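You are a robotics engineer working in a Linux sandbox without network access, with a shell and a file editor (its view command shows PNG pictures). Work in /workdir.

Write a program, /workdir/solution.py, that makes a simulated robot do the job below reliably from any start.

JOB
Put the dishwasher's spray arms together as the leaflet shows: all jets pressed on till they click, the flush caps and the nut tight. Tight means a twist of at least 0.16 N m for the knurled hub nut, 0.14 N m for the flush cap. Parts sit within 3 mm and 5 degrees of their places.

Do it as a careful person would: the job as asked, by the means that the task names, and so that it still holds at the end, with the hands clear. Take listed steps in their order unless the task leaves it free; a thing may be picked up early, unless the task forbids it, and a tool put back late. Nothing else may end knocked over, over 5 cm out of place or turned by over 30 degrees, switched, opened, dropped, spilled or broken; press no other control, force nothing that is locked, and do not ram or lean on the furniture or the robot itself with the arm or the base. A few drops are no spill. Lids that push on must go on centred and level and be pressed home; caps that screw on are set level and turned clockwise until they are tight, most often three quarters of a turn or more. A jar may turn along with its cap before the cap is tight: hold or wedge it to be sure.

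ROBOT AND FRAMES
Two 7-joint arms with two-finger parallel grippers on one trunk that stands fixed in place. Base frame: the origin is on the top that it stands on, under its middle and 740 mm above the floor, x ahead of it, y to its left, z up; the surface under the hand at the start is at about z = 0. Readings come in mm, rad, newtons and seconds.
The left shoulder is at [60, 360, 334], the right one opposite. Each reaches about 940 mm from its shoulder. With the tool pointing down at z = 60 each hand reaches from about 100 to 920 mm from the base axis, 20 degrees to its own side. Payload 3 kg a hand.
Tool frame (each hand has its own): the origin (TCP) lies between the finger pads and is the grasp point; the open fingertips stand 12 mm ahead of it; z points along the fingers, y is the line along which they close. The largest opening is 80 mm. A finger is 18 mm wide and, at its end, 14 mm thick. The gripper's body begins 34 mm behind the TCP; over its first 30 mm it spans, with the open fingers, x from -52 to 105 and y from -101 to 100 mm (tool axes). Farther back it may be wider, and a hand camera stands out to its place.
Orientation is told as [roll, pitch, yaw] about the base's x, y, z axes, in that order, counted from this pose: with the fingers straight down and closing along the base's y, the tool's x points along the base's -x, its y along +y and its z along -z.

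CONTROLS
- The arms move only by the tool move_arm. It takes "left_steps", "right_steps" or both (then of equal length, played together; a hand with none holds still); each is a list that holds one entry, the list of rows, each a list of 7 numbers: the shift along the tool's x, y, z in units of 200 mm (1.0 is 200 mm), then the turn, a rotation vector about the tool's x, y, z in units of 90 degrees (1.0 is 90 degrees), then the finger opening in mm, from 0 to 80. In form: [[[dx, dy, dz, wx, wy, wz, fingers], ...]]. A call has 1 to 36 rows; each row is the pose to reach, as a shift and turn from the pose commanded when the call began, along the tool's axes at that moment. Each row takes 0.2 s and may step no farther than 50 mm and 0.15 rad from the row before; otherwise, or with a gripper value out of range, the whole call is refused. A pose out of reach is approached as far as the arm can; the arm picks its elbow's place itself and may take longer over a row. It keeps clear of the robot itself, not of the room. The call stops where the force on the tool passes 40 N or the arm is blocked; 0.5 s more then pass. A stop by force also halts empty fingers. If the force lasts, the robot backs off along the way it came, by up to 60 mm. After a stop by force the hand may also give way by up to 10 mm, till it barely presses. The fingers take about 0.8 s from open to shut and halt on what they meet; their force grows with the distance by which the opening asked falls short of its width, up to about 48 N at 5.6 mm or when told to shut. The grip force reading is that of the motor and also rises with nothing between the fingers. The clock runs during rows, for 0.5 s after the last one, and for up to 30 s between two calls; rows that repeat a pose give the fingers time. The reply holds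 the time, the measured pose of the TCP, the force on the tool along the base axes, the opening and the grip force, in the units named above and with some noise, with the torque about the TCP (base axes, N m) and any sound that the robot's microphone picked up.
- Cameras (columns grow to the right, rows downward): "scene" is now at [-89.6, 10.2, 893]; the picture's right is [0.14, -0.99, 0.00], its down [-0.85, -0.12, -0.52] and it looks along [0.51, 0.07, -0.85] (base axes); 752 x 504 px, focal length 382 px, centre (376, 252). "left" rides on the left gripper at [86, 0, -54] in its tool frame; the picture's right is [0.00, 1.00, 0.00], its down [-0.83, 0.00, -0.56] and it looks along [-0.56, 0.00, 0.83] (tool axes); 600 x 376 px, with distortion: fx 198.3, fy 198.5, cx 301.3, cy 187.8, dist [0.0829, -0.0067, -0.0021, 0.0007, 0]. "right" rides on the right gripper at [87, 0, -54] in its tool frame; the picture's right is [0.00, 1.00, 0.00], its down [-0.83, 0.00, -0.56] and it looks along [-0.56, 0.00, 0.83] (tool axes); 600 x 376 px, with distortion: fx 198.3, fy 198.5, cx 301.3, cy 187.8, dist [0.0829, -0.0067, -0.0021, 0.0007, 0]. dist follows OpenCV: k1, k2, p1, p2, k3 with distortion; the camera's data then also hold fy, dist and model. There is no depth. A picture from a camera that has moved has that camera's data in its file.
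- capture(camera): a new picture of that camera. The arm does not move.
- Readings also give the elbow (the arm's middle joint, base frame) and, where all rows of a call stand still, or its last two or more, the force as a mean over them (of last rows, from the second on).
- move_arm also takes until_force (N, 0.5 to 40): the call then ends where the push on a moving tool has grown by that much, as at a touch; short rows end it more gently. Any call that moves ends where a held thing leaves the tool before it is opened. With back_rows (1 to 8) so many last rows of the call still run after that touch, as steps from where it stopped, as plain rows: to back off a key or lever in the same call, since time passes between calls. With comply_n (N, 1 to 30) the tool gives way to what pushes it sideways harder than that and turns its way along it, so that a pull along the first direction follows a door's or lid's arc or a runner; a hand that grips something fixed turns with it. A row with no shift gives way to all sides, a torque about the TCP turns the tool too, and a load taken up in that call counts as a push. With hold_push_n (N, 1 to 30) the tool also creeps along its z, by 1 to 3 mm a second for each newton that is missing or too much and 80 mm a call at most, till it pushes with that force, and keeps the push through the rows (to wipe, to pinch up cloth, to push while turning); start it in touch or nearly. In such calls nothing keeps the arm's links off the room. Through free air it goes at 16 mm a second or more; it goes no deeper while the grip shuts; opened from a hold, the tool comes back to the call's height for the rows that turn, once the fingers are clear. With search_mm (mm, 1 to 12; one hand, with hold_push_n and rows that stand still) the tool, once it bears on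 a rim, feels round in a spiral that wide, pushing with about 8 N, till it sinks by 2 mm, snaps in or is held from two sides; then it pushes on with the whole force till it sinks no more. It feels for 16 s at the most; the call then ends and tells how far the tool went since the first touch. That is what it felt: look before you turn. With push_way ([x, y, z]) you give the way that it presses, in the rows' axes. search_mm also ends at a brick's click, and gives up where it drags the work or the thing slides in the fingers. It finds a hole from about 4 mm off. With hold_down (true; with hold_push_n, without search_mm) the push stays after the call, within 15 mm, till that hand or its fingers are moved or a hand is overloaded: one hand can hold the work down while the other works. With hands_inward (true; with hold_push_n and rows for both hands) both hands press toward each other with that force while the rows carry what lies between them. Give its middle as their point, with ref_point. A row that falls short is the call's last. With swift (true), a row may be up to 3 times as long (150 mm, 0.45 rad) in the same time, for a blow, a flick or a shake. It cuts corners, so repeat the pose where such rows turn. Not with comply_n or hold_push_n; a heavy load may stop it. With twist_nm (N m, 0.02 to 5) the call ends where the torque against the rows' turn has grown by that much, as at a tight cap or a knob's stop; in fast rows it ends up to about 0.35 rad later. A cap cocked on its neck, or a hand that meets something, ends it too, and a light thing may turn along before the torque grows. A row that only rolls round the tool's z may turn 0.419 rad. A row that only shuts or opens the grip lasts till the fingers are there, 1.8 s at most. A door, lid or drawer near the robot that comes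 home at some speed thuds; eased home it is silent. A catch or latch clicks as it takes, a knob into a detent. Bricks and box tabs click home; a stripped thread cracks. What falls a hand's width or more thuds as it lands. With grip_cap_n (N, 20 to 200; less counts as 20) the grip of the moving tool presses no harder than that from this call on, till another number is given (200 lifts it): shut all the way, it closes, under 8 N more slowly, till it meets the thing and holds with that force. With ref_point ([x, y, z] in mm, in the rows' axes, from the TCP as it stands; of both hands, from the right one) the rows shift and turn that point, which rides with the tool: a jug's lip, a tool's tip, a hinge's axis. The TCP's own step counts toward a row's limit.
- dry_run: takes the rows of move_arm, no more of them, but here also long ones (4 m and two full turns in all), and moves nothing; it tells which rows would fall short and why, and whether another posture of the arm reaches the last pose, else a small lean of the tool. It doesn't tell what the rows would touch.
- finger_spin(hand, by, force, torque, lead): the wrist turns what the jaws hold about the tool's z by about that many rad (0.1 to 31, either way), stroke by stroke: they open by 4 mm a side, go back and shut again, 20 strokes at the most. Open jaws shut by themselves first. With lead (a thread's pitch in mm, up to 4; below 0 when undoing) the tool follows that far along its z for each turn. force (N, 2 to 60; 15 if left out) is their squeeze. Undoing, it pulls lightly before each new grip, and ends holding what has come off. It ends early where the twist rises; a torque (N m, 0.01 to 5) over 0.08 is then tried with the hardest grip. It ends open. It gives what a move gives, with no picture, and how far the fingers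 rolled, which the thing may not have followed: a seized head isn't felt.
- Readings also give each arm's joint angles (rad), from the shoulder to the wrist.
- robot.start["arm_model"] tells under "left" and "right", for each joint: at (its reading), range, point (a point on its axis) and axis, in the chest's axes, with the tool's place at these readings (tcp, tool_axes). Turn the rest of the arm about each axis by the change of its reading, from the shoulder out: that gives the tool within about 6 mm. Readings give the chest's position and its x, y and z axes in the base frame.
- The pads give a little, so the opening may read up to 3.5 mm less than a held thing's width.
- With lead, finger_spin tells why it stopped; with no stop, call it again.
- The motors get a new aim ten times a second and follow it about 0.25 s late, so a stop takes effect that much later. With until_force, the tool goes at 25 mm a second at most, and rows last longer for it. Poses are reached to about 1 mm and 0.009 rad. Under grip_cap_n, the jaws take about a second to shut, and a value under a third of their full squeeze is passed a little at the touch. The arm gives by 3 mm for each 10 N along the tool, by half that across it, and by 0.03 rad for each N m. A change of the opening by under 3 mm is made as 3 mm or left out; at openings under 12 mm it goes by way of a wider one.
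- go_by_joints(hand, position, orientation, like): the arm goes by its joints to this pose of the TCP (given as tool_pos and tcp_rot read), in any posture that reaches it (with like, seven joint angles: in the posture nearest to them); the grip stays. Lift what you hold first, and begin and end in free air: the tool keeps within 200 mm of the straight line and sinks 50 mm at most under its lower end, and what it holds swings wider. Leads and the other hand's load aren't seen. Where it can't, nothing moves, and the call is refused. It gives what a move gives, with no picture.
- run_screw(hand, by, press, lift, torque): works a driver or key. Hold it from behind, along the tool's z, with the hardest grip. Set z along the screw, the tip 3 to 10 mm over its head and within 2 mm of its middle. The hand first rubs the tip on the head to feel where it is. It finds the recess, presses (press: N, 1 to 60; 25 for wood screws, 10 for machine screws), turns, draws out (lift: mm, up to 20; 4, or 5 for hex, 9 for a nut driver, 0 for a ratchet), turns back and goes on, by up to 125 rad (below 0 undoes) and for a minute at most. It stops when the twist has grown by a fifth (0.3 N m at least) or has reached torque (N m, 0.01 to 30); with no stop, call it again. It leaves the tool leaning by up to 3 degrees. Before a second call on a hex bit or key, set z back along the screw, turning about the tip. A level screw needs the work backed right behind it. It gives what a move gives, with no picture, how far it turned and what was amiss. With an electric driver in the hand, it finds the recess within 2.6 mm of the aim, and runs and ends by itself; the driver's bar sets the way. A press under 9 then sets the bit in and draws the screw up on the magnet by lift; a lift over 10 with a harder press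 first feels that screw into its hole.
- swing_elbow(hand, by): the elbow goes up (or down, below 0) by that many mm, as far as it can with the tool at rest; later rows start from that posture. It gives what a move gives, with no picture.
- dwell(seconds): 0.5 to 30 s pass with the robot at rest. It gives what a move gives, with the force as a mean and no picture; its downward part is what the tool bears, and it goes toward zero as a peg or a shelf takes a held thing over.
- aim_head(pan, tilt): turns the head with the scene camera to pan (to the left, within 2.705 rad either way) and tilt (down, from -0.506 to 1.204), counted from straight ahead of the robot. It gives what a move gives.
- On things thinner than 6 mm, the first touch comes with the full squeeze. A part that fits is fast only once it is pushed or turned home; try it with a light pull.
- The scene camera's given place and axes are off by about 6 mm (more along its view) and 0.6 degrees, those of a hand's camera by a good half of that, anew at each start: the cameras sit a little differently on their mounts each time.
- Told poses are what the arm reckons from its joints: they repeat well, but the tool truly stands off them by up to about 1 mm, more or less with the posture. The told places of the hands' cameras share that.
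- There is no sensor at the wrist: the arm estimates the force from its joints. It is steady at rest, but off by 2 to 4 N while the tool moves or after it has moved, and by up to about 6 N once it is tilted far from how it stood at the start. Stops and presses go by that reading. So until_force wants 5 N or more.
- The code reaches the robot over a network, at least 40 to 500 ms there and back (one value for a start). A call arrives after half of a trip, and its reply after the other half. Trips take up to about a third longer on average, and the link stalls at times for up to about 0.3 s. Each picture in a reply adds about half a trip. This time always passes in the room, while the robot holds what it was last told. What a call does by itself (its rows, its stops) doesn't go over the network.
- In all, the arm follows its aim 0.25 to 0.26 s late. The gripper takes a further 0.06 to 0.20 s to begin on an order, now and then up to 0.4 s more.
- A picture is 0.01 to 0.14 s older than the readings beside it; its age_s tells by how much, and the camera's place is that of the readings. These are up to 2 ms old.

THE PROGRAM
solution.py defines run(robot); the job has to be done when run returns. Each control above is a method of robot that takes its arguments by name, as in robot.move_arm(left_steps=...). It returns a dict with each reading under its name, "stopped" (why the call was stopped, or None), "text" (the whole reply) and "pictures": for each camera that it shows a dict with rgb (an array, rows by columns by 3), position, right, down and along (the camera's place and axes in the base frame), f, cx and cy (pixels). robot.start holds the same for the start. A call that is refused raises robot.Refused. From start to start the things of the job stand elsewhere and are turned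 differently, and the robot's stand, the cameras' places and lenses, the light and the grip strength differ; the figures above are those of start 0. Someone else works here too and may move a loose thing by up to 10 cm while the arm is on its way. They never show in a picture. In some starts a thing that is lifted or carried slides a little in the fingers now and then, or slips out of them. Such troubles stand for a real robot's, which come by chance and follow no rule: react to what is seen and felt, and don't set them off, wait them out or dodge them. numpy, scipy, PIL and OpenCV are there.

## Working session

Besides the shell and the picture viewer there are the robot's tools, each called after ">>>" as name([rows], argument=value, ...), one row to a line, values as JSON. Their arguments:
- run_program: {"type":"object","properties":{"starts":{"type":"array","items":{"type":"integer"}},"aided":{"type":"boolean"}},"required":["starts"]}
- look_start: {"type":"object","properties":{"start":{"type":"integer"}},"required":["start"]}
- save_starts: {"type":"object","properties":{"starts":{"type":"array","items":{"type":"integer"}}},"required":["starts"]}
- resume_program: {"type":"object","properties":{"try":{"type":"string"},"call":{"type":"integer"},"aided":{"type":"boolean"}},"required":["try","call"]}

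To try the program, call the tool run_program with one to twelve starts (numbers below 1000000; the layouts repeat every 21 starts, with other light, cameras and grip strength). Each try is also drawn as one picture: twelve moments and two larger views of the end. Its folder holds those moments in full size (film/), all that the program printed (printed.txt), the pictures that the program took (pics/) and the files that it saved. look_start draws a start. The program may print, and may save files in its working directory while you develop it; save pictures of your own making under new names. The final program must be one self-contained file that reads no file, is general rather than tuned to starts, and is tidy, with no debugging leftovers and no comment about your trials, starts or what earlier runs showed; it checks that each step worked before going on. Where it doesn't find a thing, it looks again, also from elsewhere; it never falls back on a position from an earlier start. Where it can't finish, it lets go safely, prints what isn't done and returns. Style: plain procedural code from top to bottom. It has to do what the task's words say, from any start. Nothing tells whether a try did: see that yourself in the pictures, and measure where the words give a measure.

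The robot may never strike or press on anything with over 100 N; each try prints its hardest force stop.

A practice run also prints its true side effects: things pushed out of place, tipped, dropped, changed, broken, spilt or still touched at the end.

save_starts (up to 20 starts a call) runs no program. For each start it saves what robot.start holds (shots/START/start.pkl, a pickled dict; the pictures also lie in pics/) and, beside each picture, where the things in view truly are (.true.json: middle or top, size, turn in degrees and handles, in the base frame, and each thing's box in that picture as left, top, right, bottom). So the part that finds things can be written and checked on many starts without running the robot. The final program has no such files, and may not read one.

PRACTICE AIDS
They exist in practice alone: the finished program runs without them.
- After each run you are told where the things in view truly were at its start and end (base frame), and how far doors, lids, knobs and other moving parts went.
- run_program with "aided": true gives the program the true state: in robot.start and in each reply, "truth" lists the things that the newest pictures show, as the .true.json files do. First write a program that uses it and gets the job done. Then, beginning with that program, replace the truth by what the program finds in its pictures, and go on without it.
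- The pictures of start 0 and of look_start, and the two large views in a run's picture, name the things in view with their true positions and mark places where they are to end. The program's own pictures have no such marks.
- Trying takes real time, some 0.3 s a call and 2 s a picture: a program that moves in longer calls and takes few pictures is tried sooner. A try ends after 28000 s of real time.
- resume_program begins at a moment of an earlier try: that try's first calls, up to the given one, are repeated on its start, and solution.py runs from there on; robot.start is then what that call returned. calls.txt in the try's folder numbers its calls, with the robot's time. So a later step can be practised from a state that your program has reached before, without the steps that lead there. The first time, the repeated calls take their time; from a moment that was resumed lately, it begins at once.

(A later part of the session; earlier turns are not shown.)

View /workdir/v/a.png

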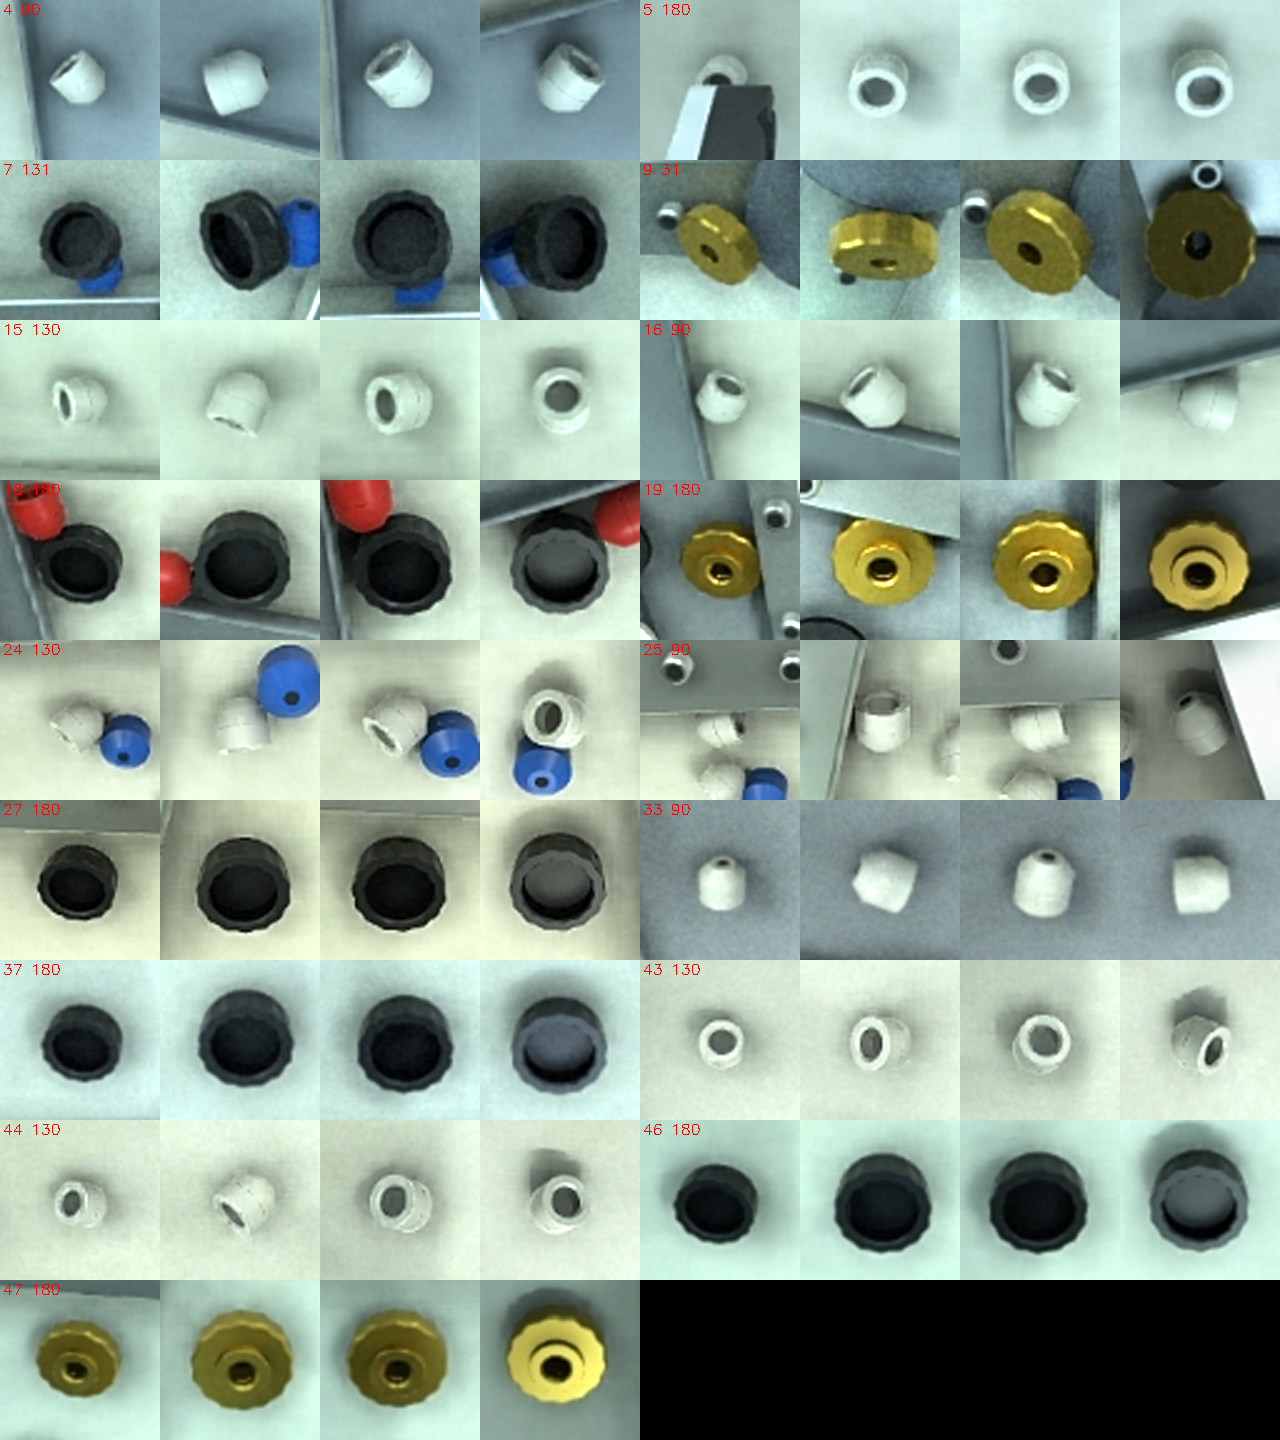

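```bash
cd /workdir && ls && cat src/10_base.py
```

```text
build.sh
cal0_left6.npy
cal0_left9.npy
cal0_right6.npy
cal0_right9.npy
cases.py
core.py
ev.sh
geo1.py
geo2.py
geo3.py
ld.py
leaf.py
leafpos.py
lib0.py
mkres.py
mont.py
motion0.py
pics
pr.sh
runs
shots
solution.py
src
src_v14
src_v19
src_v21
start0
t1.py
t10.py
t11.py
t12.py
t13.py
t14.py
t15.py
t2.py
t3.py
t4.py
t5.py
t6.py
t7.py
t8.py
t9.py
v
"""Assembles the dishwasher's spray arms in the order of the leaflet.

Lengths are in mm, angles in rad, places in the robot's base frame.
"""
import itertools

import cv2
import numpy as np
from scipy.ndimage import gaussian_filter1d, map_coordinates
from scipy.optimize import least_squares
from scipy.spatial.transform import Rotation

HANDS = ("left", "right")
SIDE = {"left": 1, "right": -1}
OTHER = {"left": "right", "right": "left"}
UP = np.array([0.0, 0.0, 1.0])
TOOL_DOWN = np.diag([-1.0, 1.0, -1.0])
LEVEL = np.zeros(3)
CROSSWISE = np.array([0.0, 0.0, np.pi / 2])
TIP, FINGER, WRIST, WRIST_LINK = 12.4, 14.0, 207.0, 88.0
SHOULDER = {"left": np.array([60.0, 360.0, 334.0]), "right": np.array([60.0, -360.0, 334.0])}
FOLDED, NEAREST, FARTHEST = 226.0, 155.0, 770.0
TRAVEL, HIGH, SLANT = 110.0, 220.0, 0.45

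WASH_NIPPLES, NECKS, RINSE_NIPPLES = (-154, -112, -70, 70, 112, 154), (-208, 208), (-124, -72, 72, 124)
BAR_TOP, NIPPLE_TOP, NECK_TOP, RINSE_TOP, SPINDLE_TOP, STUD_TOP = 20.0, 27.5, 28.5, 48.0, 50.0, 68.0
RINSE_HEIGHT, NOZZLE, BORE = 23.5, 2.3, 2.8
SUPPORTS, TRAY_RIM = (0.0, 4.0, 12.0), 12.0

# rings: silhouette as (radius, height); tint: mix of log colours in which the part is bright;
# tips: fingertip height over its foot when gripped; width: opening when gripped; side: hand that usually finds it
DARK, BRIGHT = (-1 / 3,) * 3, (1 / 3,) * 3
PARTS = {
    "blue jet": {"rings": ((10.5, 0), (10.5, 11), (4.5, 17)), "tint": (-1, 0, 1), "tips": 4.5, "width": 19.7, "side": "left"},
    "white jet": {"rings": ((9, 0), (9, 11), (4.5, 17)), "tint": BRIGHT, "tips": 4.5, "width": 16.8, "side": "left"},
    "red jet": {"rings": ((9, 0), (9, 11), (4.5, 17)), "tint": (1, -1, 0), "tips": 4.5, "width": 16.8, "side": "left"},
    "flush cap": {"rings": ((15.7, 0), (15.7, 6), (14.7, 13), (13.7, 14)), "hole": 0, "tint": DARK, "tips": 3.0, "width": 30.5,
                  "side": "right"},
    "hub seal": {"rings": ((17.6, 0), (17.6, 4)), "hole": 8.4, "tint": DARK, "tips": 0.0, "width": 31.0, "side": "right"},
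    "rinse arm": {"rings": ((20, 0), (20, 16)), "tips": 8.5, "width": 39.6, "side": "right"},
    "washer": {"rings": ((15, 0), (15, 4)), "hole": 8, "tint": BRIGHT, "tips": 0.0, "width": 29.2, "side": "right"},
    "hub nut": {"rings": ((13, 0), (16.2, 6.5), (16.2, 14)), "hole": 4.2, "tint": (0.5, 0.5, -1), "tips": 4.0, "width": 32.7,
                "side": "right"},
}

state = {}


class Setback(Exception):
    """A step did not go as planned."""


# ---------------------------------------------------------------- geometry

def unit(angle):
    return np.array([np.cos(angle), np.sin(angle), 0.0])


def at_height(point, z):
    return np.array([point[0], point[1], z], float)


def apart(a, b):
    return float(np.hypot(a[0] - b[0], a[1] - b[1]))


def wrap(angle, period=2 * np.pi):
    return (angle + period / 2) % period - period / 2


def attitude(yaw=0.0, pitch=0.0, roll=0.0):
    """The axes of a tool that is turned about itself by yaw, and then tilted about the base's x and y."""
    return Rotation.from_euler("zxy", [yaw, roll, pitch]).as_matrix() @ TOOL_DOWN


def angles_of(turn):
    """The yaw, pitch and roll of a tool that has made this turn from pointing straight down."""
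    return turn.as_euler("zxy")[[0, 2, 1]]


def circle(radius, count):
    return radius * np.array([unit(2 * np.pi * k / count) for k in range(count)])


def along_arm(arm, s, z=0.0):
    return at_height(arm, z) + s * unit(arm[2])


# ---------------------------------------------------------------- cameras

def camera(raw):
    return {"rgb": raw["rgb"].astype(np.float32), "seen": np.ones(raw["rgb"].shape[:2], np.float32),
            "at": np.array(raw["position"], float), "axes": np.array([raw["right"], raw["down"], raw["along"]], float),
            "lens": (raw["f"], raw.get("fy", raw["f"]), raw["cx"], raw["cy"]), "dist": raw.get("dist", np.zeros(5))}


def remounted(pic, mount):
    """The picture with its camera shifted (mm) and turned (mrad) along the camera's own axes."""
    return dict(pic, at=pic["at"] + mount[:3] @ pic["axes"], axes=Rotation.from_rotvec(mount[3:6] / 1000).as_matrix() @ pic["axes"])


def project(pic, points):
    local = (np.asarray(points, float) - pic["at"]) @ pic["axes"].T
    depth = np.maximum(local[..., 2], 1e-3)
    x, y = local[..., 0] / depth, local[..., 1] / depth
    r2 = np.minimum(x * x + y * y, 6.0)
    k1, k2, p1, p2, k3 = pic["dist"]
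    gain = 1 + r2 * (k1 + r2 * (k2 + r2 * k3))
    u = x * gain + 2 * p1 * x * y + p2 * (r2 + 2 * x * x)
    v = y * gain + p1 * (r2 + 2 * y * y) + 2 * p2 * x * y
    fx, fy, cx, cy = pic["lens"]
    return np.stack([fx * u + cx, fy * v + cy], -1)


def to_height(pic, points, z):
    """Slides points along their lines of sight to the height z."""
    sight = np.asarray(points, float) - pic["at"]
    return pic["at"] + sight * ((z - pic["at"][2]) / sight[..., 2:])


def hide_gripper(pic, pos, rot, width):
    """Marks the fingers and the gripper's body as not seen."""
    seen = pic["seen"]
    for side in (-1, 1):
        for sections in (((13, 10, -2, 15), (-9, 10, -2, 15)), ((-7, 10, 6, 16), (-36, 12, 14, 32))):
            corners = [[x, side * (width / 2 + y), z] for z, half, *ys in sections for x in (-half, half) for y in ys]
            hull = cv2.convexHull(project(pic, pos + np.array(corners) @ rot.T).round().astype(np.int32))
            cv2.fillConvexPoly(seen, hull, 0)
    seen[int(project(pic, pos + rot @ [0, 0, -28])[1]):] = 0


def sample(pic, image, points):
    """The image's values at points in space; NaN where they are not seen."""
    uv = project(pic, points)
    where = [uv[..., 1], uv[..., 0]]
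    values = map_coordinates(image, where, order=1, mode="nearest")
    return np.where(map_coordinates(pic["seen"], where, order=1) > 0.99, values, np.nan)


def top_view(pic, centre, z, half, step):
    """The picture redrawn on the level plane at z: colours, where it is seen, and each pixel's place."""
    x, y = (middle + np.arange(-reach, reach + step / 2, step) for middle, reach in zip(centre, np.broadcast_to(half, 2)))
    places = np.stack(np.broadcast_arrays(x[:, None], y[None, :], float(z)), -1)
    uv = project(pic, places).astype(np.float32)
    rgb = cv2.remap(pic["rgb"], uv, None, cv2.INTER_LINEAR, borderMode=cv2.BORDER_REPLICATE)
    return rgb, cv2.remap(pic["seen"], uv, None, cv2.INTER_LINEAR) > 0.99, places


def mean_over(image, zone):
    """The mean over that zone around every pixel."""
    return cv2.filter2D(image, -1, (zone / zone.sum()).astype(np.float32), borderType=cv2.BORDER_REPLICATE)


def ring_mean(image, step, inner, outer, sector=None):
    """The mean over a ring, or over one eighth of it, around every pixel."""
    ticks = np.arange(-int(outer / step + 1), int(outer / step + 1) + 1) * step
    x, y = np.meshgrid(ticks, ticks, indexing="ij")
    kernel = (np.hypot(x, y) >= inner) & (np.hypot(x, y) <= outer)
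    if sector is not None:
        kernel &= np.abs(wrap(np.arctan2(y, x) - sector * np.pi / 4)) <= np.pi / 7
    return mean_over(image, kernel)


def peaks(score, places, least, spacing, most=40):
    """The places and values of the score's local maxima, best first."""
    size = 2 * int(spacing) + 1
    rows, cols = np.nonzero((score >= cv2.dilate(score, np.ones((size, size), np.uint8))) & (score > least))
    order = np.argsort(-score[rows, cols])[:most]
    return [(places[rows[k], cols[k]].copy(), float(score[rows[k], cols[k]])) for k in order]


def centre_bore(pic, image, guess, radius):
    """The middle of a dark round bore near the guess, or None if there is no such bore."""
    rays = circle(1, 32)
    steps = np.arange(max(0.0, radius - 3), radius + 2.3, 0.05)
    centre = np.array(guess, float)
    for _ in range(3):
        profile = sample(pic, image, centre + rays[:, None] * steps[:, None])
        if np.isnan(profile[:, steps < radius + 1]).any():
            return None
        profile = np.nan_to_num(profile)
        dark, bright = np.median(profile[:, 0]), np.percentile(profile.max(1), 15)
        lit = profile > (dark + bright) / 2
        found = lit.any(1)
        if bright < 1.15 * dark + 4 or found.sum() < 26:
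            return None
        terms, edge = np.c_[rays[found, :2], np.ones(found.sum())], steps[lit.argmax(1)][found]
        fit = np.linalg.lstsq(terms, edge, rcond=None)[0]
        centre[:2] += fit[:2]
    round_enough = np.std(terms @ fit - edge) < 0.2 + 0.05 * radius
    return centre if round_enough and abs(fit[2] - radius) < 0.9 + 0.05 * radius else None


def find_bores(pic, centre, z, half, radius):
    """All dark round bores of that radius on the plane at z, within half of the centre."""
    step = max(0.6, radius / 5)
    rgb, seen, places = top_view(pic, centre, z, np.add(half, radius + 3), step)
    light = np.log(rgb.max(2) + 8)
    rim = np.min([ring_mean(light, step, radius + 0.3, radius + 2.2, k) for k in range(8)], axis=0)
    score = (rim - ring_mean(light, step, 0, 0.65 * radius)) * seen
    image = pic["rgb"].max(2)
    bores = [centre_bore(pic, image, place, radius) for place, _ in peaks(score, places, 0.1, 2 * radius / step)]
    return [bore for bore in bores if bore is not None]


def outline(pic, foot, rings, image, reach):
    """Fits the silhouette of an upright round part, given as (radius, height) rings over its foot.

    The part is bright in the image. Returns the fitted foot, the share of the outline that was
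    found, and by how much its radius is greater than given.
    """
    rays = circle(1, 72)
    foot, share, swell = np.array(foot, float), 0.0, 0.0
    for width in (reach, max(1.5, reach / 2), 1.3):
        top = foot[2] + max(h for _, h in rings)
        rims = np.array([to_height(pic, foot + h * UP + (r + swell) * rays, top) for r, h in rings])
        rim = rims[np.argmax(np.sum(rims * rays, -1), 0), np.arange(len(rays))]
        steps = np.arange(-width - 1, width + 1.01, 0.1)
        profile = sample(pic, image, rim[:, None] + rays[:, None] * steps[:, None])
        slope = -gaussian_filter1d(np.nan_to_num(profile), 4, axis=1, order=1, mode="nearest")[:, 10:-10] * 10
        best = slope.argmax(1)
        good = ~np.isnan(profile).any(1) & (slope.max(1) > 0.04) & (best > 0) & (best < slope.shape[1] - 1)
        if good.sum() < 10:
            return foot, 0.0, swell
        terms, edge = np.c_[rays[good, :2], np.ones(good.sum())], steps[10:-10][best[good]]
        fit = least_squares(lambda p: np.r_[terms @ p - edge, 0.6 * p[2]], np.zeros(3), loss="soft_l1", f_scale=0.15)
        foot[:2] += fit.x[:2]
        share, swell = np.sum(np.abs(fit.fun[:-1]) < 0.7) / len(rays), swell + fit.x[2]
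    return foot, share, swell


def match_row(pic, marks, guess, reach, stretch=0.015):
    """Finds a bar by its bores. marks are (distance along the bar, height, radius).

    Returns its pose (x, y, heading) and the pairs of mark and seen place, or None.
    """
    length = max(abs(s) for s, _, _ in marks)
    half = np.minimum(reach + length * (abs(unit(guess[2])[:2]) + 0.1), 270)
    found = {kind: find_bores(pic, guess, kind[0], half, kind[1]) for kind in {mark[1:] for mark in marks}}
    pairs = [(k, bore) for k, mark in enumerate(marks) for bore in found[mark[1:]]
             if apart(bore, along_arm(guess, mark[0])) < reach + 0.5 * abs(mark[0]) * min(1, reach / 100)]
    index = np.array([k for k, _ in pairs], int)
    s = np.array([marks[k][0] for k in index], float)
    seen = np.array([complex(bore[0], bore[1]) for _, bore in pairs])
    best, best_rank = None, None
    for i, j in itertools.combinations(range(len(pairs)), 2):
        if s[i] == s[j]:
            continue
        axis = (seen[j] - seen[i]) / (s[j] - s[i])
        middle = seen[i] - s[i] * axis
        shift = abs(middle - complex(guess[0], guess[1]))
        if abs(abs(axis) - 1) > stretch + 0.8 / abs(s[j] - s[i]) or abs(wrap(np.angle(axis) - guess[2])) > np.pi / 2 or shift > reach:
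            continue
        fits = np.abs(middle + s * axis - seen) < 1.2 + 25 * stretch
        rank = (len(set(index[fits])), -shift)
        if best is None or rank > best_rank:
            best, best_rank = fits, rank
    if best is None or best_rank[0] < 3:
        return None
    axis = np.sum((s[best] - s[best].mean()) * seen[best])
    axis /= abs(axis)
    middle = np.mean(seen[best] - s[best] * axis)
    pose = np.array([middle.real, middle.imag, guess[2] + wrap(np.angle(axis) - guess[2])])
    return pose, [(marks[k], bore) for (k, bore), fit in zip(pairs, best) if fit]


def spot_wash_arm(pic):
    """The rough pose of the wash arm, a dark tapered bar with a darker hub, in a picture of the whole table."""
    rgb, seen, places = top_view(pic, (450, 0), 15, (300, 500), 4)
    light = np.log(rgb.mean(2) + 8)
    light[~seen] = np.percentile(light[seen], 70)
    x, y = np.meshgrid(*[np.arange(-240, 241, 4)] * 2, indexing="ij")
    best, pose = -1.0, None
    for heading in np.radians(np.arange(30, 151, 3)):
        s, t = abs(x * np.cos(heading) + y * np.sin(heading)), abs(y * np.cos(heading) - x * np.sin(heading))
        zone = (s < 238) & (t < 62) & ((s > 25) | (t < 42))
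        shade = np.where(np.hypot(s, t) < 42, -1.6, -1.0 * ((s < 228) & (t < 33 - s / 17)))
        shade = (shade - shade[zone].mean()) * zone
        spread = np.maximum(mean_over(light ** 2, zone) - mean_over(light, zone) ** 2, 0) + 0.01
        score = cv2.filter2D(light, -1, shade / zone.sum()) / np.sqrt(spread * np.mean(shade[zone] ** 2))
        if score.max() > best:
            best, pose = score.max(), np.r_[places[np.unravel_index(score.argmax(), score.shape)][:2], heading]
    return pose


def solve_mount(views, arm):
    """The camera's offset on its mount that best explains several views of the wash arm's bores."""
    def misfit(p):
        errors = [p[:3] / 60, p[3:6] / 100, p[9:] / 15]
        for pic, pairs in views:
            model = [along_arm(p[6:9], s, z + p[9]) for (s, z, _), _ in pairs]
            errors.append((project(remounted(pic, p), model) - project(pic, [bore for _, bore in pairs])).ravel())
        return np.concatenate(errors)

    fit = least_squares(misfit, np.r_[np.zeros(6), arm, 0.0], loss="soft_l1", f_scale=0.3, x_scale=[1] * 8 + [0.01, 1])
    return fit.x[:6], fit.x[6:9], fit.x[9], np.percentile(np.abs(fit.fun[7:]), 85)
```

```bash
cd /workdir && cat src/15_parts.py src/20_motion.py
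```

```text
# ---------------------------------------------------------------- finding parts

def tinted(rgb, kind):
    """An image in which parts of that kind stand out bright."""
    return np.log(rgb + 8) @ np.array(PARTS[kind]["tint"], np.float32)


def size_of(kind):
    """A part's radius and height."""
    return np.max(PARTS[kind]["rings"], axis=0)


def colours(pic, points):
    """The smoothed colours at those of the points that are seen."""
    smooth = cv2.blur(pic["rgb"], (3, 3))
    found = np.array([sample(pic, smooth[..., k], points) for k in range(3)]).T
    return found[~np.isnan(found[:, 0])]


def greyish(colour):
    return np.ptp(np.log(np.median(colour, 0) + 8)) < 0.35


def jet_kind(pic, nozzle):
    """Which jet has its nozzle there, by the colour of its cone's near side; None if it is no jet."""
    facing = np.arctan2(*(pic["at"] - nozzle)[1::-1])
    cone = colours(pic, nozzle - 4 * UP + 6.5 * np.array([unit(facing + turn) for turn in np.linspace(-1.2, 1.2, 12)]))
    if len(cone) < 6:
        return None
    for kind in ("blue jet", "red jet"):
        if np.median(tinted(cone, kind)) > 0.4:
            return kind
    even = np.percentile(cone.mean(1), 10) > 0.5 * cone.mean(1).max()
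    return "white jet" if even and greyish(cone) and np.median(cone) > 0.55 * np.median(pic["rgb"][:200]) else None


def fit_ring(pic, kind, foot, reach=4.0):
    return outline(pic, foot, PARTS[kind]["rings"], tinted(pic["rgb"], kind), reach)


def is_ring(pic, kind, foot, share, swell):
    """Whether a fitted outline has that kind's size and colour. A cap must also be told from the seal."""
    radius, height = size_of(kind)
    top = foot + height * UP
    zones = [colours(pic, top + points) for points in (circle(11, 24), circle(radius + 4, 24), circle(5, 24))]
    if share < 0.5 or not -2.5 < swell < 1.5 or min(map(len, zones)) < 10:
        return False
    face, around, middle = (tinted(zone, kind) for zone in zones)
    contrast = np.median(face) - np.median(around)
    if kind == "flush cap":
        pierced = np.median(face) - np.percentile(middle, 8) > 0.15 * contrast
        if pierced or fit_ring(pic, "hub seal", top - 4 * UP)[1] > share:
            return False
    return contrast > 0.15 and greyish(zones[0]) != (kind == "hub nut")


def sight(pic, kind, centre, half, known=False):
    """The upright parts of a kind within half of the centre, taken to stand at its height, as (x, y, z, heading).

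    A part that is known to be there is not told from other kinds again.
    """
    radius, height = size_of(kind)
    if kind == "rinse arm":
        marks = [(s, centre[2] + RINSE_HEIGHT, BORE) for s in RINSE_NIPPLES] + [(0, centre[2] + height, 8.0)]
        found = match_row(pic, marks, np.r_[centre[:2], 0.0], np.max(half), 0.04)
        return [np.insert(found[0], 2, centre[2])] if found else []
    if "jet" in kind:
        nozzles = find_bores(pic, centre, centre[2] + height, half, NOZZLE)
        return [np.r_[nozzle - height * UP, 0.0] for nozzle in nozzles if known or jet_kind(pic, nozzle) == kind]
    rgb, seen, places = top_view(pic, centre, centre[2] + height, np.add(half, radius + 8), 1.5)
    image = tinted(rgb, kind)
    face = [ring_mean(image, 1.5, PARTS[kind]["hole"] + 1.5, radius - 3, k) for k in range(8)]
    around = [ring_mean(image, 1.5, radius + 2, radius + 6, k) for k in range(8)]
    score = (np.min(face, 0) - np.median(around, 0)) * seen
    fits = [max((fit_ring(pic, kind, top - height * UP + nudge) for nudge in np.r_[[LEVEL], circle(5, 4)]), key=lambda fit: fit[1])
            for top, _ in peaks(score, places, 0.08, radius / 1.5, 6)]
    return [np.r_[fit[0], 0.0] for fit in fits if (fit[1] > 0.5 if known else is_ring(pic, kind, *fit))]


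def triangulate(kind, sightings):
    """The foot of a part seen as (picture, spot) from several places, and by how much the lines of sight miss it."""
    height = size_of(kind)[1]
    terms, sides = [], []
    for pic, spot in sightings:
        ray = spot[:3] + height * UP - pic["at"]
        slope, weight = ray[:2] / ray[2], 150 / np.linalg.norm(ray)
        terms.append(weight * np.c_[np.eye(2), -slope])
        sides.append(weight * (spot[:2] - slope * spot[2]))
    terms, sides = np.concatenate(terms), np.concatenate(sides)
    foot = np.linalg.lstsq(terms, sides, rcond=None)[0]
    return foot, np.abs(terms @ foot - sides).max()


# ---------------------------------------------------------------- moving

def tool(hand):
    """The hand's measured place and its angles (yaw, pitch, roll)."""
    reply = state["reply"]
    return np.array(reply[hand + "_tool_pos"]), angles_of(Rotation.from_euler("xyz", reply[hand + "_tcp_rot"]))


def opening(hand):
    return state["reply"][hand + "_gripper_width"]


def lean(hand, place, roll=0.0):
    """The least pitch that keeps the wrist so far from the shoulder that the elbow stays short of its stop."""
    for pitch in np.arange(0, 0.6, 0.02):
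        back = -attitude(0, pitch, roll)[:, 2]
        wrist = place + WRIST * back - SHOULDER[hand]
        if np.hypot(wrist @ back, np.linalg.norm(np.cross(wrist, back)) - WRIST_LINK) > FOLDED:
            break
    return pitch


def upright(hand, place, yaw=0.0):
    """The angles in which the hand travels over a place."""
    load = state[hand]["load"]
    return np.array([yaw, max(lean(hand, place), load["pitch"] if load else 0.0), 0.0])


def send(robot, rows, **options):
    """Plays, for each hand named, rows of (shift, turn) in its tool's axes at the opening last asked for."""
    steps = {hand + "_steps": [[np.r_[np.divide(shift, 200), np.divide(turn, np.pi / 2), state[hand]["width"]].tolist()
                                for shift, turn in rows[hand]]] for hand in rows}
    state["reply"] = robot.move_arm(**steps, **options)
    for hand in rows:
        load = state[hand]["load"]
        if load and opening(hand) < 0.6 * PARTS[load["kind"]]["width"]:
            state[hand]["load"], state["last seen"][load["kind"]] = None, tool(hand)[0]
            raise Setback(f"the {load['kind']} slipped out of the fingers")
    return state["reply"]


def fingers(robot, hand, width, **options):
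    state[hand]["width"] = width
    send(robot, {hand: [(LEVEL, LEVEL)]}, **options)


def sink(robot, depths):
    """Moves each hand named straight down by its depth, in one row."""
    return send(robot, {hand: [(attitude(*tool(hand)[1]).T @ (-depth * UP), LEVEL)] for hand, depth in depths.items()})


def twist(robot, hand, angle, lead=0.0, **options):
    """Turns the tool clockwise about its own axis while it follows a thread of that lead."""
    count = int(abs(angle) / 0.41) + 1
    turns = [angle * k / count * UP for k in range(1, count + 1)]
    return send(robot, {hand: [(turn * lead / (2 * np.pi), turn) for turn in turns]}, **options)


def glide(robot, hand, stops, stride, **options):
    """Moves in straight lines through poses (place, angles), in rows no longer than the stride."""
    poses = [tool(hand)]
    for place, angles in stops:
        start, turned = poses[-1]
        count = int(max(np.linalg.norm(place - start) / stride, np.abs(angles - turned).sum() / 0.14)) + 1
        poses += [(start + (place - start) * k / count, turned + (angles - turned) * k / count) for k in range(1, count + 1)]
    for first in range(1, len(poses), 34):
        here, axes = tool(hand)[0], attitude(*tool(hand)[1])
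        rows = [(axes.T @ (p - here), Rotation.from_matrix(axes.T @ attitude(*a)).as_rotvec()) for p, a in poses[first:first + 34]]
        if send(robot, {hand: rows}, **options)["stopped"]:
            break


def go(robot, hand, place, angles, by_way_of=()):
    glide(robot, hand, [*by_way_of, (place, angles)], 42.0)
    if not state["reply"]["stopped"] and 6 < np.linalg.norm(tool(hand)[0] - place) and tool(hand)[0][2] > TRAVEL - 20:
        glide(robot, hand, [(place, angles)], 20.0)
    if state["reply"]["stopped"] or np.linalg.norm(tool(hand)[0] - place) > 6:
        raise Setback(f"the {hand} hand did not get to {np.round(place)}: {state['reply']['stopped'] or 'out of reach'}")


def lift(robot, hand):
    """Rises to the travel height, and turns no more than it must till the fingers are clear."""
    place, (yaw, pitch, roll) = tool(hand)
    if place[2] < TRAVEL - 20:
        clear, top = at_height(place, max(place[2] + 15, 55)), at_height(place, TRAVEL)
        go(robot, hand, top, upright(hand, top), [(clear, np.array([yaw, max(pitch, lean(hand, clear)), roll]))])


def untwist(robot, hand, most):
    """Brings an upper arm that is rolled by more than that back to the plain elbow-up posture, high over the table."""
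    joints = state["reply"][hand + "_joint angles"]
    if abs(joints[2]) > most:
        place = at_height(tool(hand)[0], HIGH)
        go(robot, hand, place, upright(hand, place))
        plain = [wrap(joints[0] + joints[2]), joints[1] * np.cos(joints[2]), 0, joints[3], 0, 0.6, joints[6] + joints[4]]
        try:
            state["reply"] = robot.go_by_joints(hand=hand, position=place.tolist(), orientation=state["reply"][hand + "_tcp_rot"],
                                                like=list(map(float, plain)))
        except robot.Refused:
            state["reply"] = robot.swing_elbow(hand=hand, by=300)


def travel(robot, hand, place, yaw=0.0):
    """Goes to a place at or over the travel height, with the elbow up."""
    lift(robot, hand)
    angles = upright(hand, place, yaw)
    if np.linalg.norm(tool(hand)[0] - place) > 3 or np.abs(tool(hand)[1] - angles).max() > 0.03:
        untwist(robot, hand, 1.3)
        if abs(state["reply"][hand + "_joint angles"][2]) > 0.8:
            state["reply"] = robot.swing_elbow(hand=hand, by=300)
        start, turned = tool(hand)
        shares = np.linspace(0, 1, int(apart(start, place) / 120) + 2)[1:-1]
        way = [(start + (place - start) * share, turned[0] + (yaw - turned[0]) * share) for share in shares]
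        go(robot, hand, place, angles, [(point, upright(hand, point, turn)) for point, turn in way])


def park(robot, hand):
    travel(robot, hand, np.array([385, state["arm"][1] + 380 * SIDE[hand], HIGH]))
    untwist(robot, hand, 0.6)


def settle(robot, hand, place, angles):
    """Corrects what the joints' friction has left over of a move to this pose."""
    for _ in range(4):
        if apart(tool(hand)[0], place) < 0.35 and abs(tool(hand)[0][2] - place[2]) < 1.0:
            break
        go(robot, hand, place, angles)


def lower(robot, hand, place, angles, slack=1.5, stride=4.5):
    """Lowers the tool gently toward a pose and tells how far above it the tool came to rest.

    A touch more than slack above the pose is tried again more slowly, since the force reading can mislead.
    """
    while True:
        before = tool(hand)[0][2]
        glide(robot, hand, [(place, angles)], stride, until_force=7)
        short = tool(hand)[0][2] - place[2]
        if short < slack or before - tool(hand)[0][2] < 1.0:
            return short
        stride = 2.0


def look(robot, hand):
    """A new picture of the hand's camera."""
    pic = remounted(camera(robot.capture(camera=hand)["pictures"][hand]), state[hand]["mount"])
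    place, angles = tool(hand)
    pic["at"] -= state[hand]["rise"] * UP
    hide_gripper(pic, place, attitude(*angles), opening(hand))
    return pic
```

```bash
cd /workdir && cat src/30_handling.py
```

```text
# ---------------------------------------------------------------- the wash arm

def wash_marks():
    """The dark bores that the wash arm shows by now, as (distance along it, height, radius)."""
    nipples = [(s, BAR_TOP + 17, NOZZLE) if ("blue jet", s) in state["on"] else (s, NIPPLE_TOP, BORE) for s in WASH_NIPPLES]
    return nipples + [(s, NECK_TOP, 7.9) for s in NECKS if ("flush cap", s) not in state["on"]]


def survey_table(robot):
    """Takes the wash arm's rough pose from the head camera, with the hands out of its view."""
    for hand in HANDS:
        if not state[hand]["holds arm"]:
            park(robot, hand)
    state["arm"] = spot_wash_arm(camera(robot.capture(camera="scene")["pictures"]["scene"]))


def locate_arm(robot, hand, s, stretch=0.015):
    """Looks at the wash arm from over the place s along it. Returns the picture and the bores seen, by their place."""
    misses = 0
    for _ in range(7):
        over = along_arm(state["arm"], s * (misses != 1), TRAVEL + 50 * (misses == 1))
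        travel(robot, hand, over)
        pic = look(robot, hand)
        found = match_row(pic, wash_marks(), state["arm"], 115, stretch)
        if found:
            state["arm"] = found[0]
            if misses != 1 and apart(along_arm(state["arm"], s), over) < 8:
                return pic, {mark[0]: bore for mark, bore in found[1]}
        misses = 0 if found else misses + 1
        if misses == 2:
            survey_table(robot)
    raise Setback("the wash arm is not to be seen")


def confirm_arm(robot, hand):
    """Makes sure by a picture from where the hand is that the wash arm has not been moved."""
    pic = look(robot, hand)
    marks = [(along_arm(state["arm"], s), z, radius) for s, z, radius in wash_marks()]
    marks += [(along_arm(state["arm"] - CROSSWISE, s), RINSE_TOP + 17, NOZZLE) for kind, s in state["on"] if kind == "white jet"]
    if not any(find_bores(pic, place, z, 3, radius) for place, z, radius in marks):
        raise Setback("the wash arm is no longer where it was seen")


def calibrate(robot, hand):
    """Finds how the hand's camera sits on its mount, by looking at the wash arm's bores from several sides."""
    park(robot, OTHER[hand])
    state[hand].update(mount=np.zeros(6), rise=0.0, width=32)
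    locate_arm(robot, hand, 110 * SIDE[hand], stretch=0.15)
    target, pics = along_arm(state["arm"], 110 * SIDE[hand], 26), []
    for angles in ((0, 0, 0), (-1.3, 0, 0), (0, 0, -0.43), (0, 0.52, 0), (0, 0, 0.43), (1.3, 0, 0), (0, -0.35, 0)):
        go(robot, hand, target - attitude(*angles) @ [-9, 0, 88], np.array(angles, float))
        pics.append(look(robot, hand))
    mount, arm = np.zeros(6), state["arm"]
    for stretch in (0.15, 0.03):
        matches = [(pic, match_row(pic, wash_marks(), arm, 30, stretch)) for pic in (remounted(pic, mount) for pic in pics)]
        views = [(pic, match[1]) for pic, match in matches if match]
        if len(views) < 6:
            raise Setback("too few views show the wash arm")
        change, arm, rise, misfit = solve_mount(views, arm)
        mount += change
    if misfit > 0.7:
        raise Setback("the views of the wash arm do not agree")
    state[hand].update(mount=mount, rise=rise)
    state["arm"] = arm


def hold_arm(robot, hand):
    """Grips the wash arm by its end, so that it cannot turn."""
    s = 208 * SIDE[hand]
    state[hand]["width"] = 56
    locate_arm(robot, hand, s)
    angles = np.array([state["arm"][2] - np.pi * (s > 0), 0, 0])
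    go(robot, hand, along_arm(state["arm"], s, TRAVEL - 15), angles)
    for z in (52, TIP + 3):
        if lower(robot, hand, along_arm(state["arm"], s, z), angles) > 3:
            raise Setback("something is in the way beside the wash arm")
        settle(robot, hand, along_arm(state["arm"], s, z), angles)
    fingers(robot, hand, 0, grip_cap_n=200)
    state[hand]["holds arm"] = True
    if not 35 < opening(hand) < 43:
        raise Setback("the grip missed the wash arm")


# ---------------------------------------------------------------- fetching and placing

def reaches(hand, place):
    return NEAREST < apart(place, SHOULDER[hand]) < FARTHEST


def search(robot, hand, kind):
    """Looks for a loose part, first where its kind was last seen and then all over the table.

    Returns the hand that found it, if possible the given one, and two sightings of it.
    """
    middle, last = state["arm"][1], state["last seen"][kind]
    grid = [(x, middle + y) for x in (290, 400, 530) for y in (-480, -340, -170, 0, 170, 340, 500)]
    for x, y in [(np.clip(last[0], 290, 530), last[1])] + sorted(grid, key=lambda point: apart(point, last) + 200 * (point[0] < 300)):
        finder = hand if SIDE[hand] * (y - middle) > -200 and reaches(hand, (x, y)) else OTHER[hand]
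        park(robot, OTHER[finder])
        state[finder]["width"] = 2 * size_of(kind)[0] + 8
        travel(robot, finder, np.array([x, y, 130.0]))
        first = look(robot, finder)
        spots = [spot for spot in sight(first, kind, np.array([x + 30, y, 4.0]), (140, 130)) if reaches(finder, spot)]
        if not spots:
            continue
        travel(robot, finder, np.array([x, y - 60 * SIDE[finder], 130.0]))
        second = look(robot, finder)
        for spot in sorted(spots, key=lambda spot: apart(spot, (x, y))):
            for again in sight(second, kind, spot[:3], 10):
                foot, miss = triangulate(kind, [(first, spot), (second, again)])
                if miss < 1.5 and -4 < foot[2] < (7.5 if "jet" in kind else 15.5):
                    state["last seen"][kind] = foot
                    return finder, [(first, spot), (second, again)]
    raise Setback(f"no loose {kind} is to be seen")


def look_closer(robot, hand, kind, sightings, foot):
    """Adds a sighting of the part from where the hand is now; returns its foot, on the support nearest in height."""
    pic = look(robot, hand)
    spots = [spot for spot in sight(pic, kind, foot, 8, known=True) if apart(spot, foot) < 8]
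    if spots:
        sightings.append((pic, spots[0]))
        foot, miss = triangulate(kind, sightings)
    if not spots or miss > 2.0:
        raise Setback(f"the {kind} is no longer where it was seen")
    z, height = foot[2] - 0.7, size_of(kind)[1]
    z = next((support for support in SUPPORTS if abs(support - z) <= 2), z)
    steepest, spot = sightings[2]
    return to_height(steepest, spot[:3] + height * UP, z + height) - height * UP


def grasp(robot, hand, kind, foot, place, angles):
    """Lowers the open fingers beside the part toward that pose and shuts them. Tells whether they hold it and nothing else."""
    radius, height = size_of(kind)
    if lower(robot, hand, place, angles, stride=3.0) > 1.5:
        sink(robot, {hand: -0.7})
    if tool(hand)[0][2] - TIP > foot[2] + max(0.6 * height, 2.5):
        return False
    fingers(robot, hand, 0, grip_cap_n=20 if height < 6 else 200)
    if abs(opening(hand) - PARTS[kind]["width"]) > (7 if kind == "hub seal" else 2):
        fingers(robot, hand, 2 * radius + 8)
        return False
    gap = foot - tool(hand)[0]
    state[hand]["load"] = {"kind": kind, "offset": np.array([gap @ unit(angles[0]), 0, gap[2]]),
                           "pitch": angles[1] * np.cos(angles[0]), "home": foot}
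    return True


def pick(robot, hand, kind, sightings):
    """Grips the sighted part from above and lifts it. A tray's rim beside it calls for a higher or a crosswise grip."""
    foot = triangulate(kind, sightings)[0]
    travel(robot, hand, at_height(foot, 95))
    foot = look_closer(robot, hand, kind, sightings, foot)
    above = foot + (size_of(kind)[1] + TIP + 8) * UP
    angles = np.array([sightings[2][1][3], lean(hand, above), 0])
    if lower(robot, hand, above, angles) > 3:
        raise Setback(f"something is in the way over the {kind}")
    settle(robot, hand, above, angles)
    if kind != "rinse arm":
        foot = look_closer(robot, hand, kind, sightings, foot)
    place = foot + (PARTS[kind]["tips"] + TIP) * UP
    held = grasp(robot, hand, kind, foot, place, angles)
    if not held and 2 < foot[2] < TRAY_RIM:
        held = grasp(robot, hand, kind, foot, at_height(foot, TRAY_RIM + 0.7 + TIP), angles)
    for aside in (-4.5, 4.5):
        if not held and "jet" in kind and foot[2] <= 2:
            crosswise, shift = angles - CROSSWISE[::-1], [0, aside, 0]
            go(robot, hand, above + shift, crosswise, [(at_height(tool(hand)[0], 48), tool(hand)[1]), (at_height(above, 48), crosswise)])
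            settle(robot, hand, above + shift, crosswise)
            held = grasp(robot, hand, kind, foot, place + shift, crosswise)
    if not held:
        raise Setback(f"the grip missed the {kind}")
    lift(robot, hand)


def let_go(robot, hand):
    """Opens the fingers a little and lifts the hand off."""
    state[hand].update({"load": None, "holds arm": False})
    if state[hand]["width"] < opening(hand) - 5:
        fingers(robot, hand, min(80, opening(hand) + 8))
    lift(robot, hand)


def set_down(robot, hand, foot):
    """Sets the held part down at that place."""
    load = state[hand]["load"]
    place, angles = foot - load["offset"], np.array([0, load["pitch"], 0])
    travel(robot, hand, at_height(place, TRAVEL))
    lower(robot, hand, place + 10 * UP, angles)
    lower(robot, hand, place - 1.5 * UP, angles, slack=5, stride=2.0)
    state["last seen"][load["kind"]] = foot
    let_go(robot, hand)


def free_spot():
    """A place on the table in front of the wash arm that both hands reach."""
    return along_arm(state["arm"], -140) - [110, 0, 0]


def fetch(robot, hand, kind):
    """Gets a part into that hand; one that lies out of its reach is passed on by way of the table."""
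    finder, sightings = search(robot, hand, kind)
    pick(robot, finder, kind, sightings)
    if finder != hand:
        set_down(robot, finder, free_spot())
        fetch(robot, hand, kind)


def check_load(pic, hand):
    """Makes sure by the picture that the part has not slid in the fingers.

    They centre it sideways, so a sideways offset in the picture is the camera's: it goes into the mount and into the aim.
    """
    load, (place, angles) = state[hand]["load"], tool(hand)
    kind, height = load["kind"], size_of(load["kind"])[1]
    mark = [-72, 0, RINSE_HEIGHT] if kind == "rinse arm" else height * UP
    mark = place + attitude(*angles) @ attitude(0, load["pitch"]).T @ (load["offset"] + mark)
    if kind == "rinse arm" or "jet" in kind:
        seen = find_bores(pic, mark, mark[2], 10, BORE if kind == "rinse arm" else NOZZLE)
        if seen and apart(seen[0], mark + [0.7, 0, 0]) > 4.5:
            raise Setback(f"the {kind} has slid in the fingers")
    else:
        foot, share, _ = fit_ring(pic, kind, mark - height * UP)
        seen = [foot] if share > 0.15 else []
    if seen and kind != "rinse arm" and apart(seen[0], mark) < 3.5:
        load["offset"][1] = 0.6 * (seen[0] - mark)[1]
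        state[hand]["mount"][0] -= load["offset"][1]
    return (seen[0] - mark)[:2] if seen else None #DEBUG


def slip_on(robot, hand, seat, entry, play, yaw=0.0):
    """Lowers the held part over the pin whose top is at the height entry, till its foot is within play of the seat."""
    load = state[hand]["load"]
    place, angles = seat - load["offset"], np.array([yaw, load["pitch"], 0])
    above = place + (entry + 2.5 - seat[2]) * UP
    if lower(robot, hand, above, angles) < 2.5:
        settle(robot, hand, above, angles)
    confirm_arm(robot, hand)
    if lower(robot, hand, place, angles, slack=play, stride=2.0) > play:
        send(robot, {hand: [(LEVEL, LEVEL)] * 2}, hold_push_n=8, search_mm=3, push_way=(attitude(*angles).T @ -UP).tolist())
        if lower(robot, hand, at_height(tool(hand)[0], place[2]), angles, slack=play, stride=2.0) > play:
            raise Setback(f"the {load['kind']} does not go on")


def feel_top(robot, hand, top, width):
    """Touches a part from above with the fingertips that far apart; tells how much higher than top it is."""
    state[hand]["width"] = width
    travel(robot, hand, at_height(top, TRAVEL))
    lower(robot, hand, top + (TIP + 6) * UP, LEVEL)
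    return lower(robot, hand, top + (TIP - 4) * UP, LEVEL, slack=5, stride=1.5) - 4


def press(robot, hand, shares):
    """Presses down harder and harder till it snaps; each hand named travels its share. Tells whether it snapped."""
    depth, snapped = 0.0, False
    while not snapped and depth < 18 and state["reply"][hand + "_wrist_force"][2] < 34:
        step = 1.5 if depth else 4.0
        reply = sink(robot, {name: step * share for name, share in shares.items()})
        depth, snapped = depth + step, "snap" in str(reply.get("heard"))
        if reply["stopped"]:
            return snapped
    sink(robot, {name: -depth * share for name, share in shares.items()})
    return snapped
```

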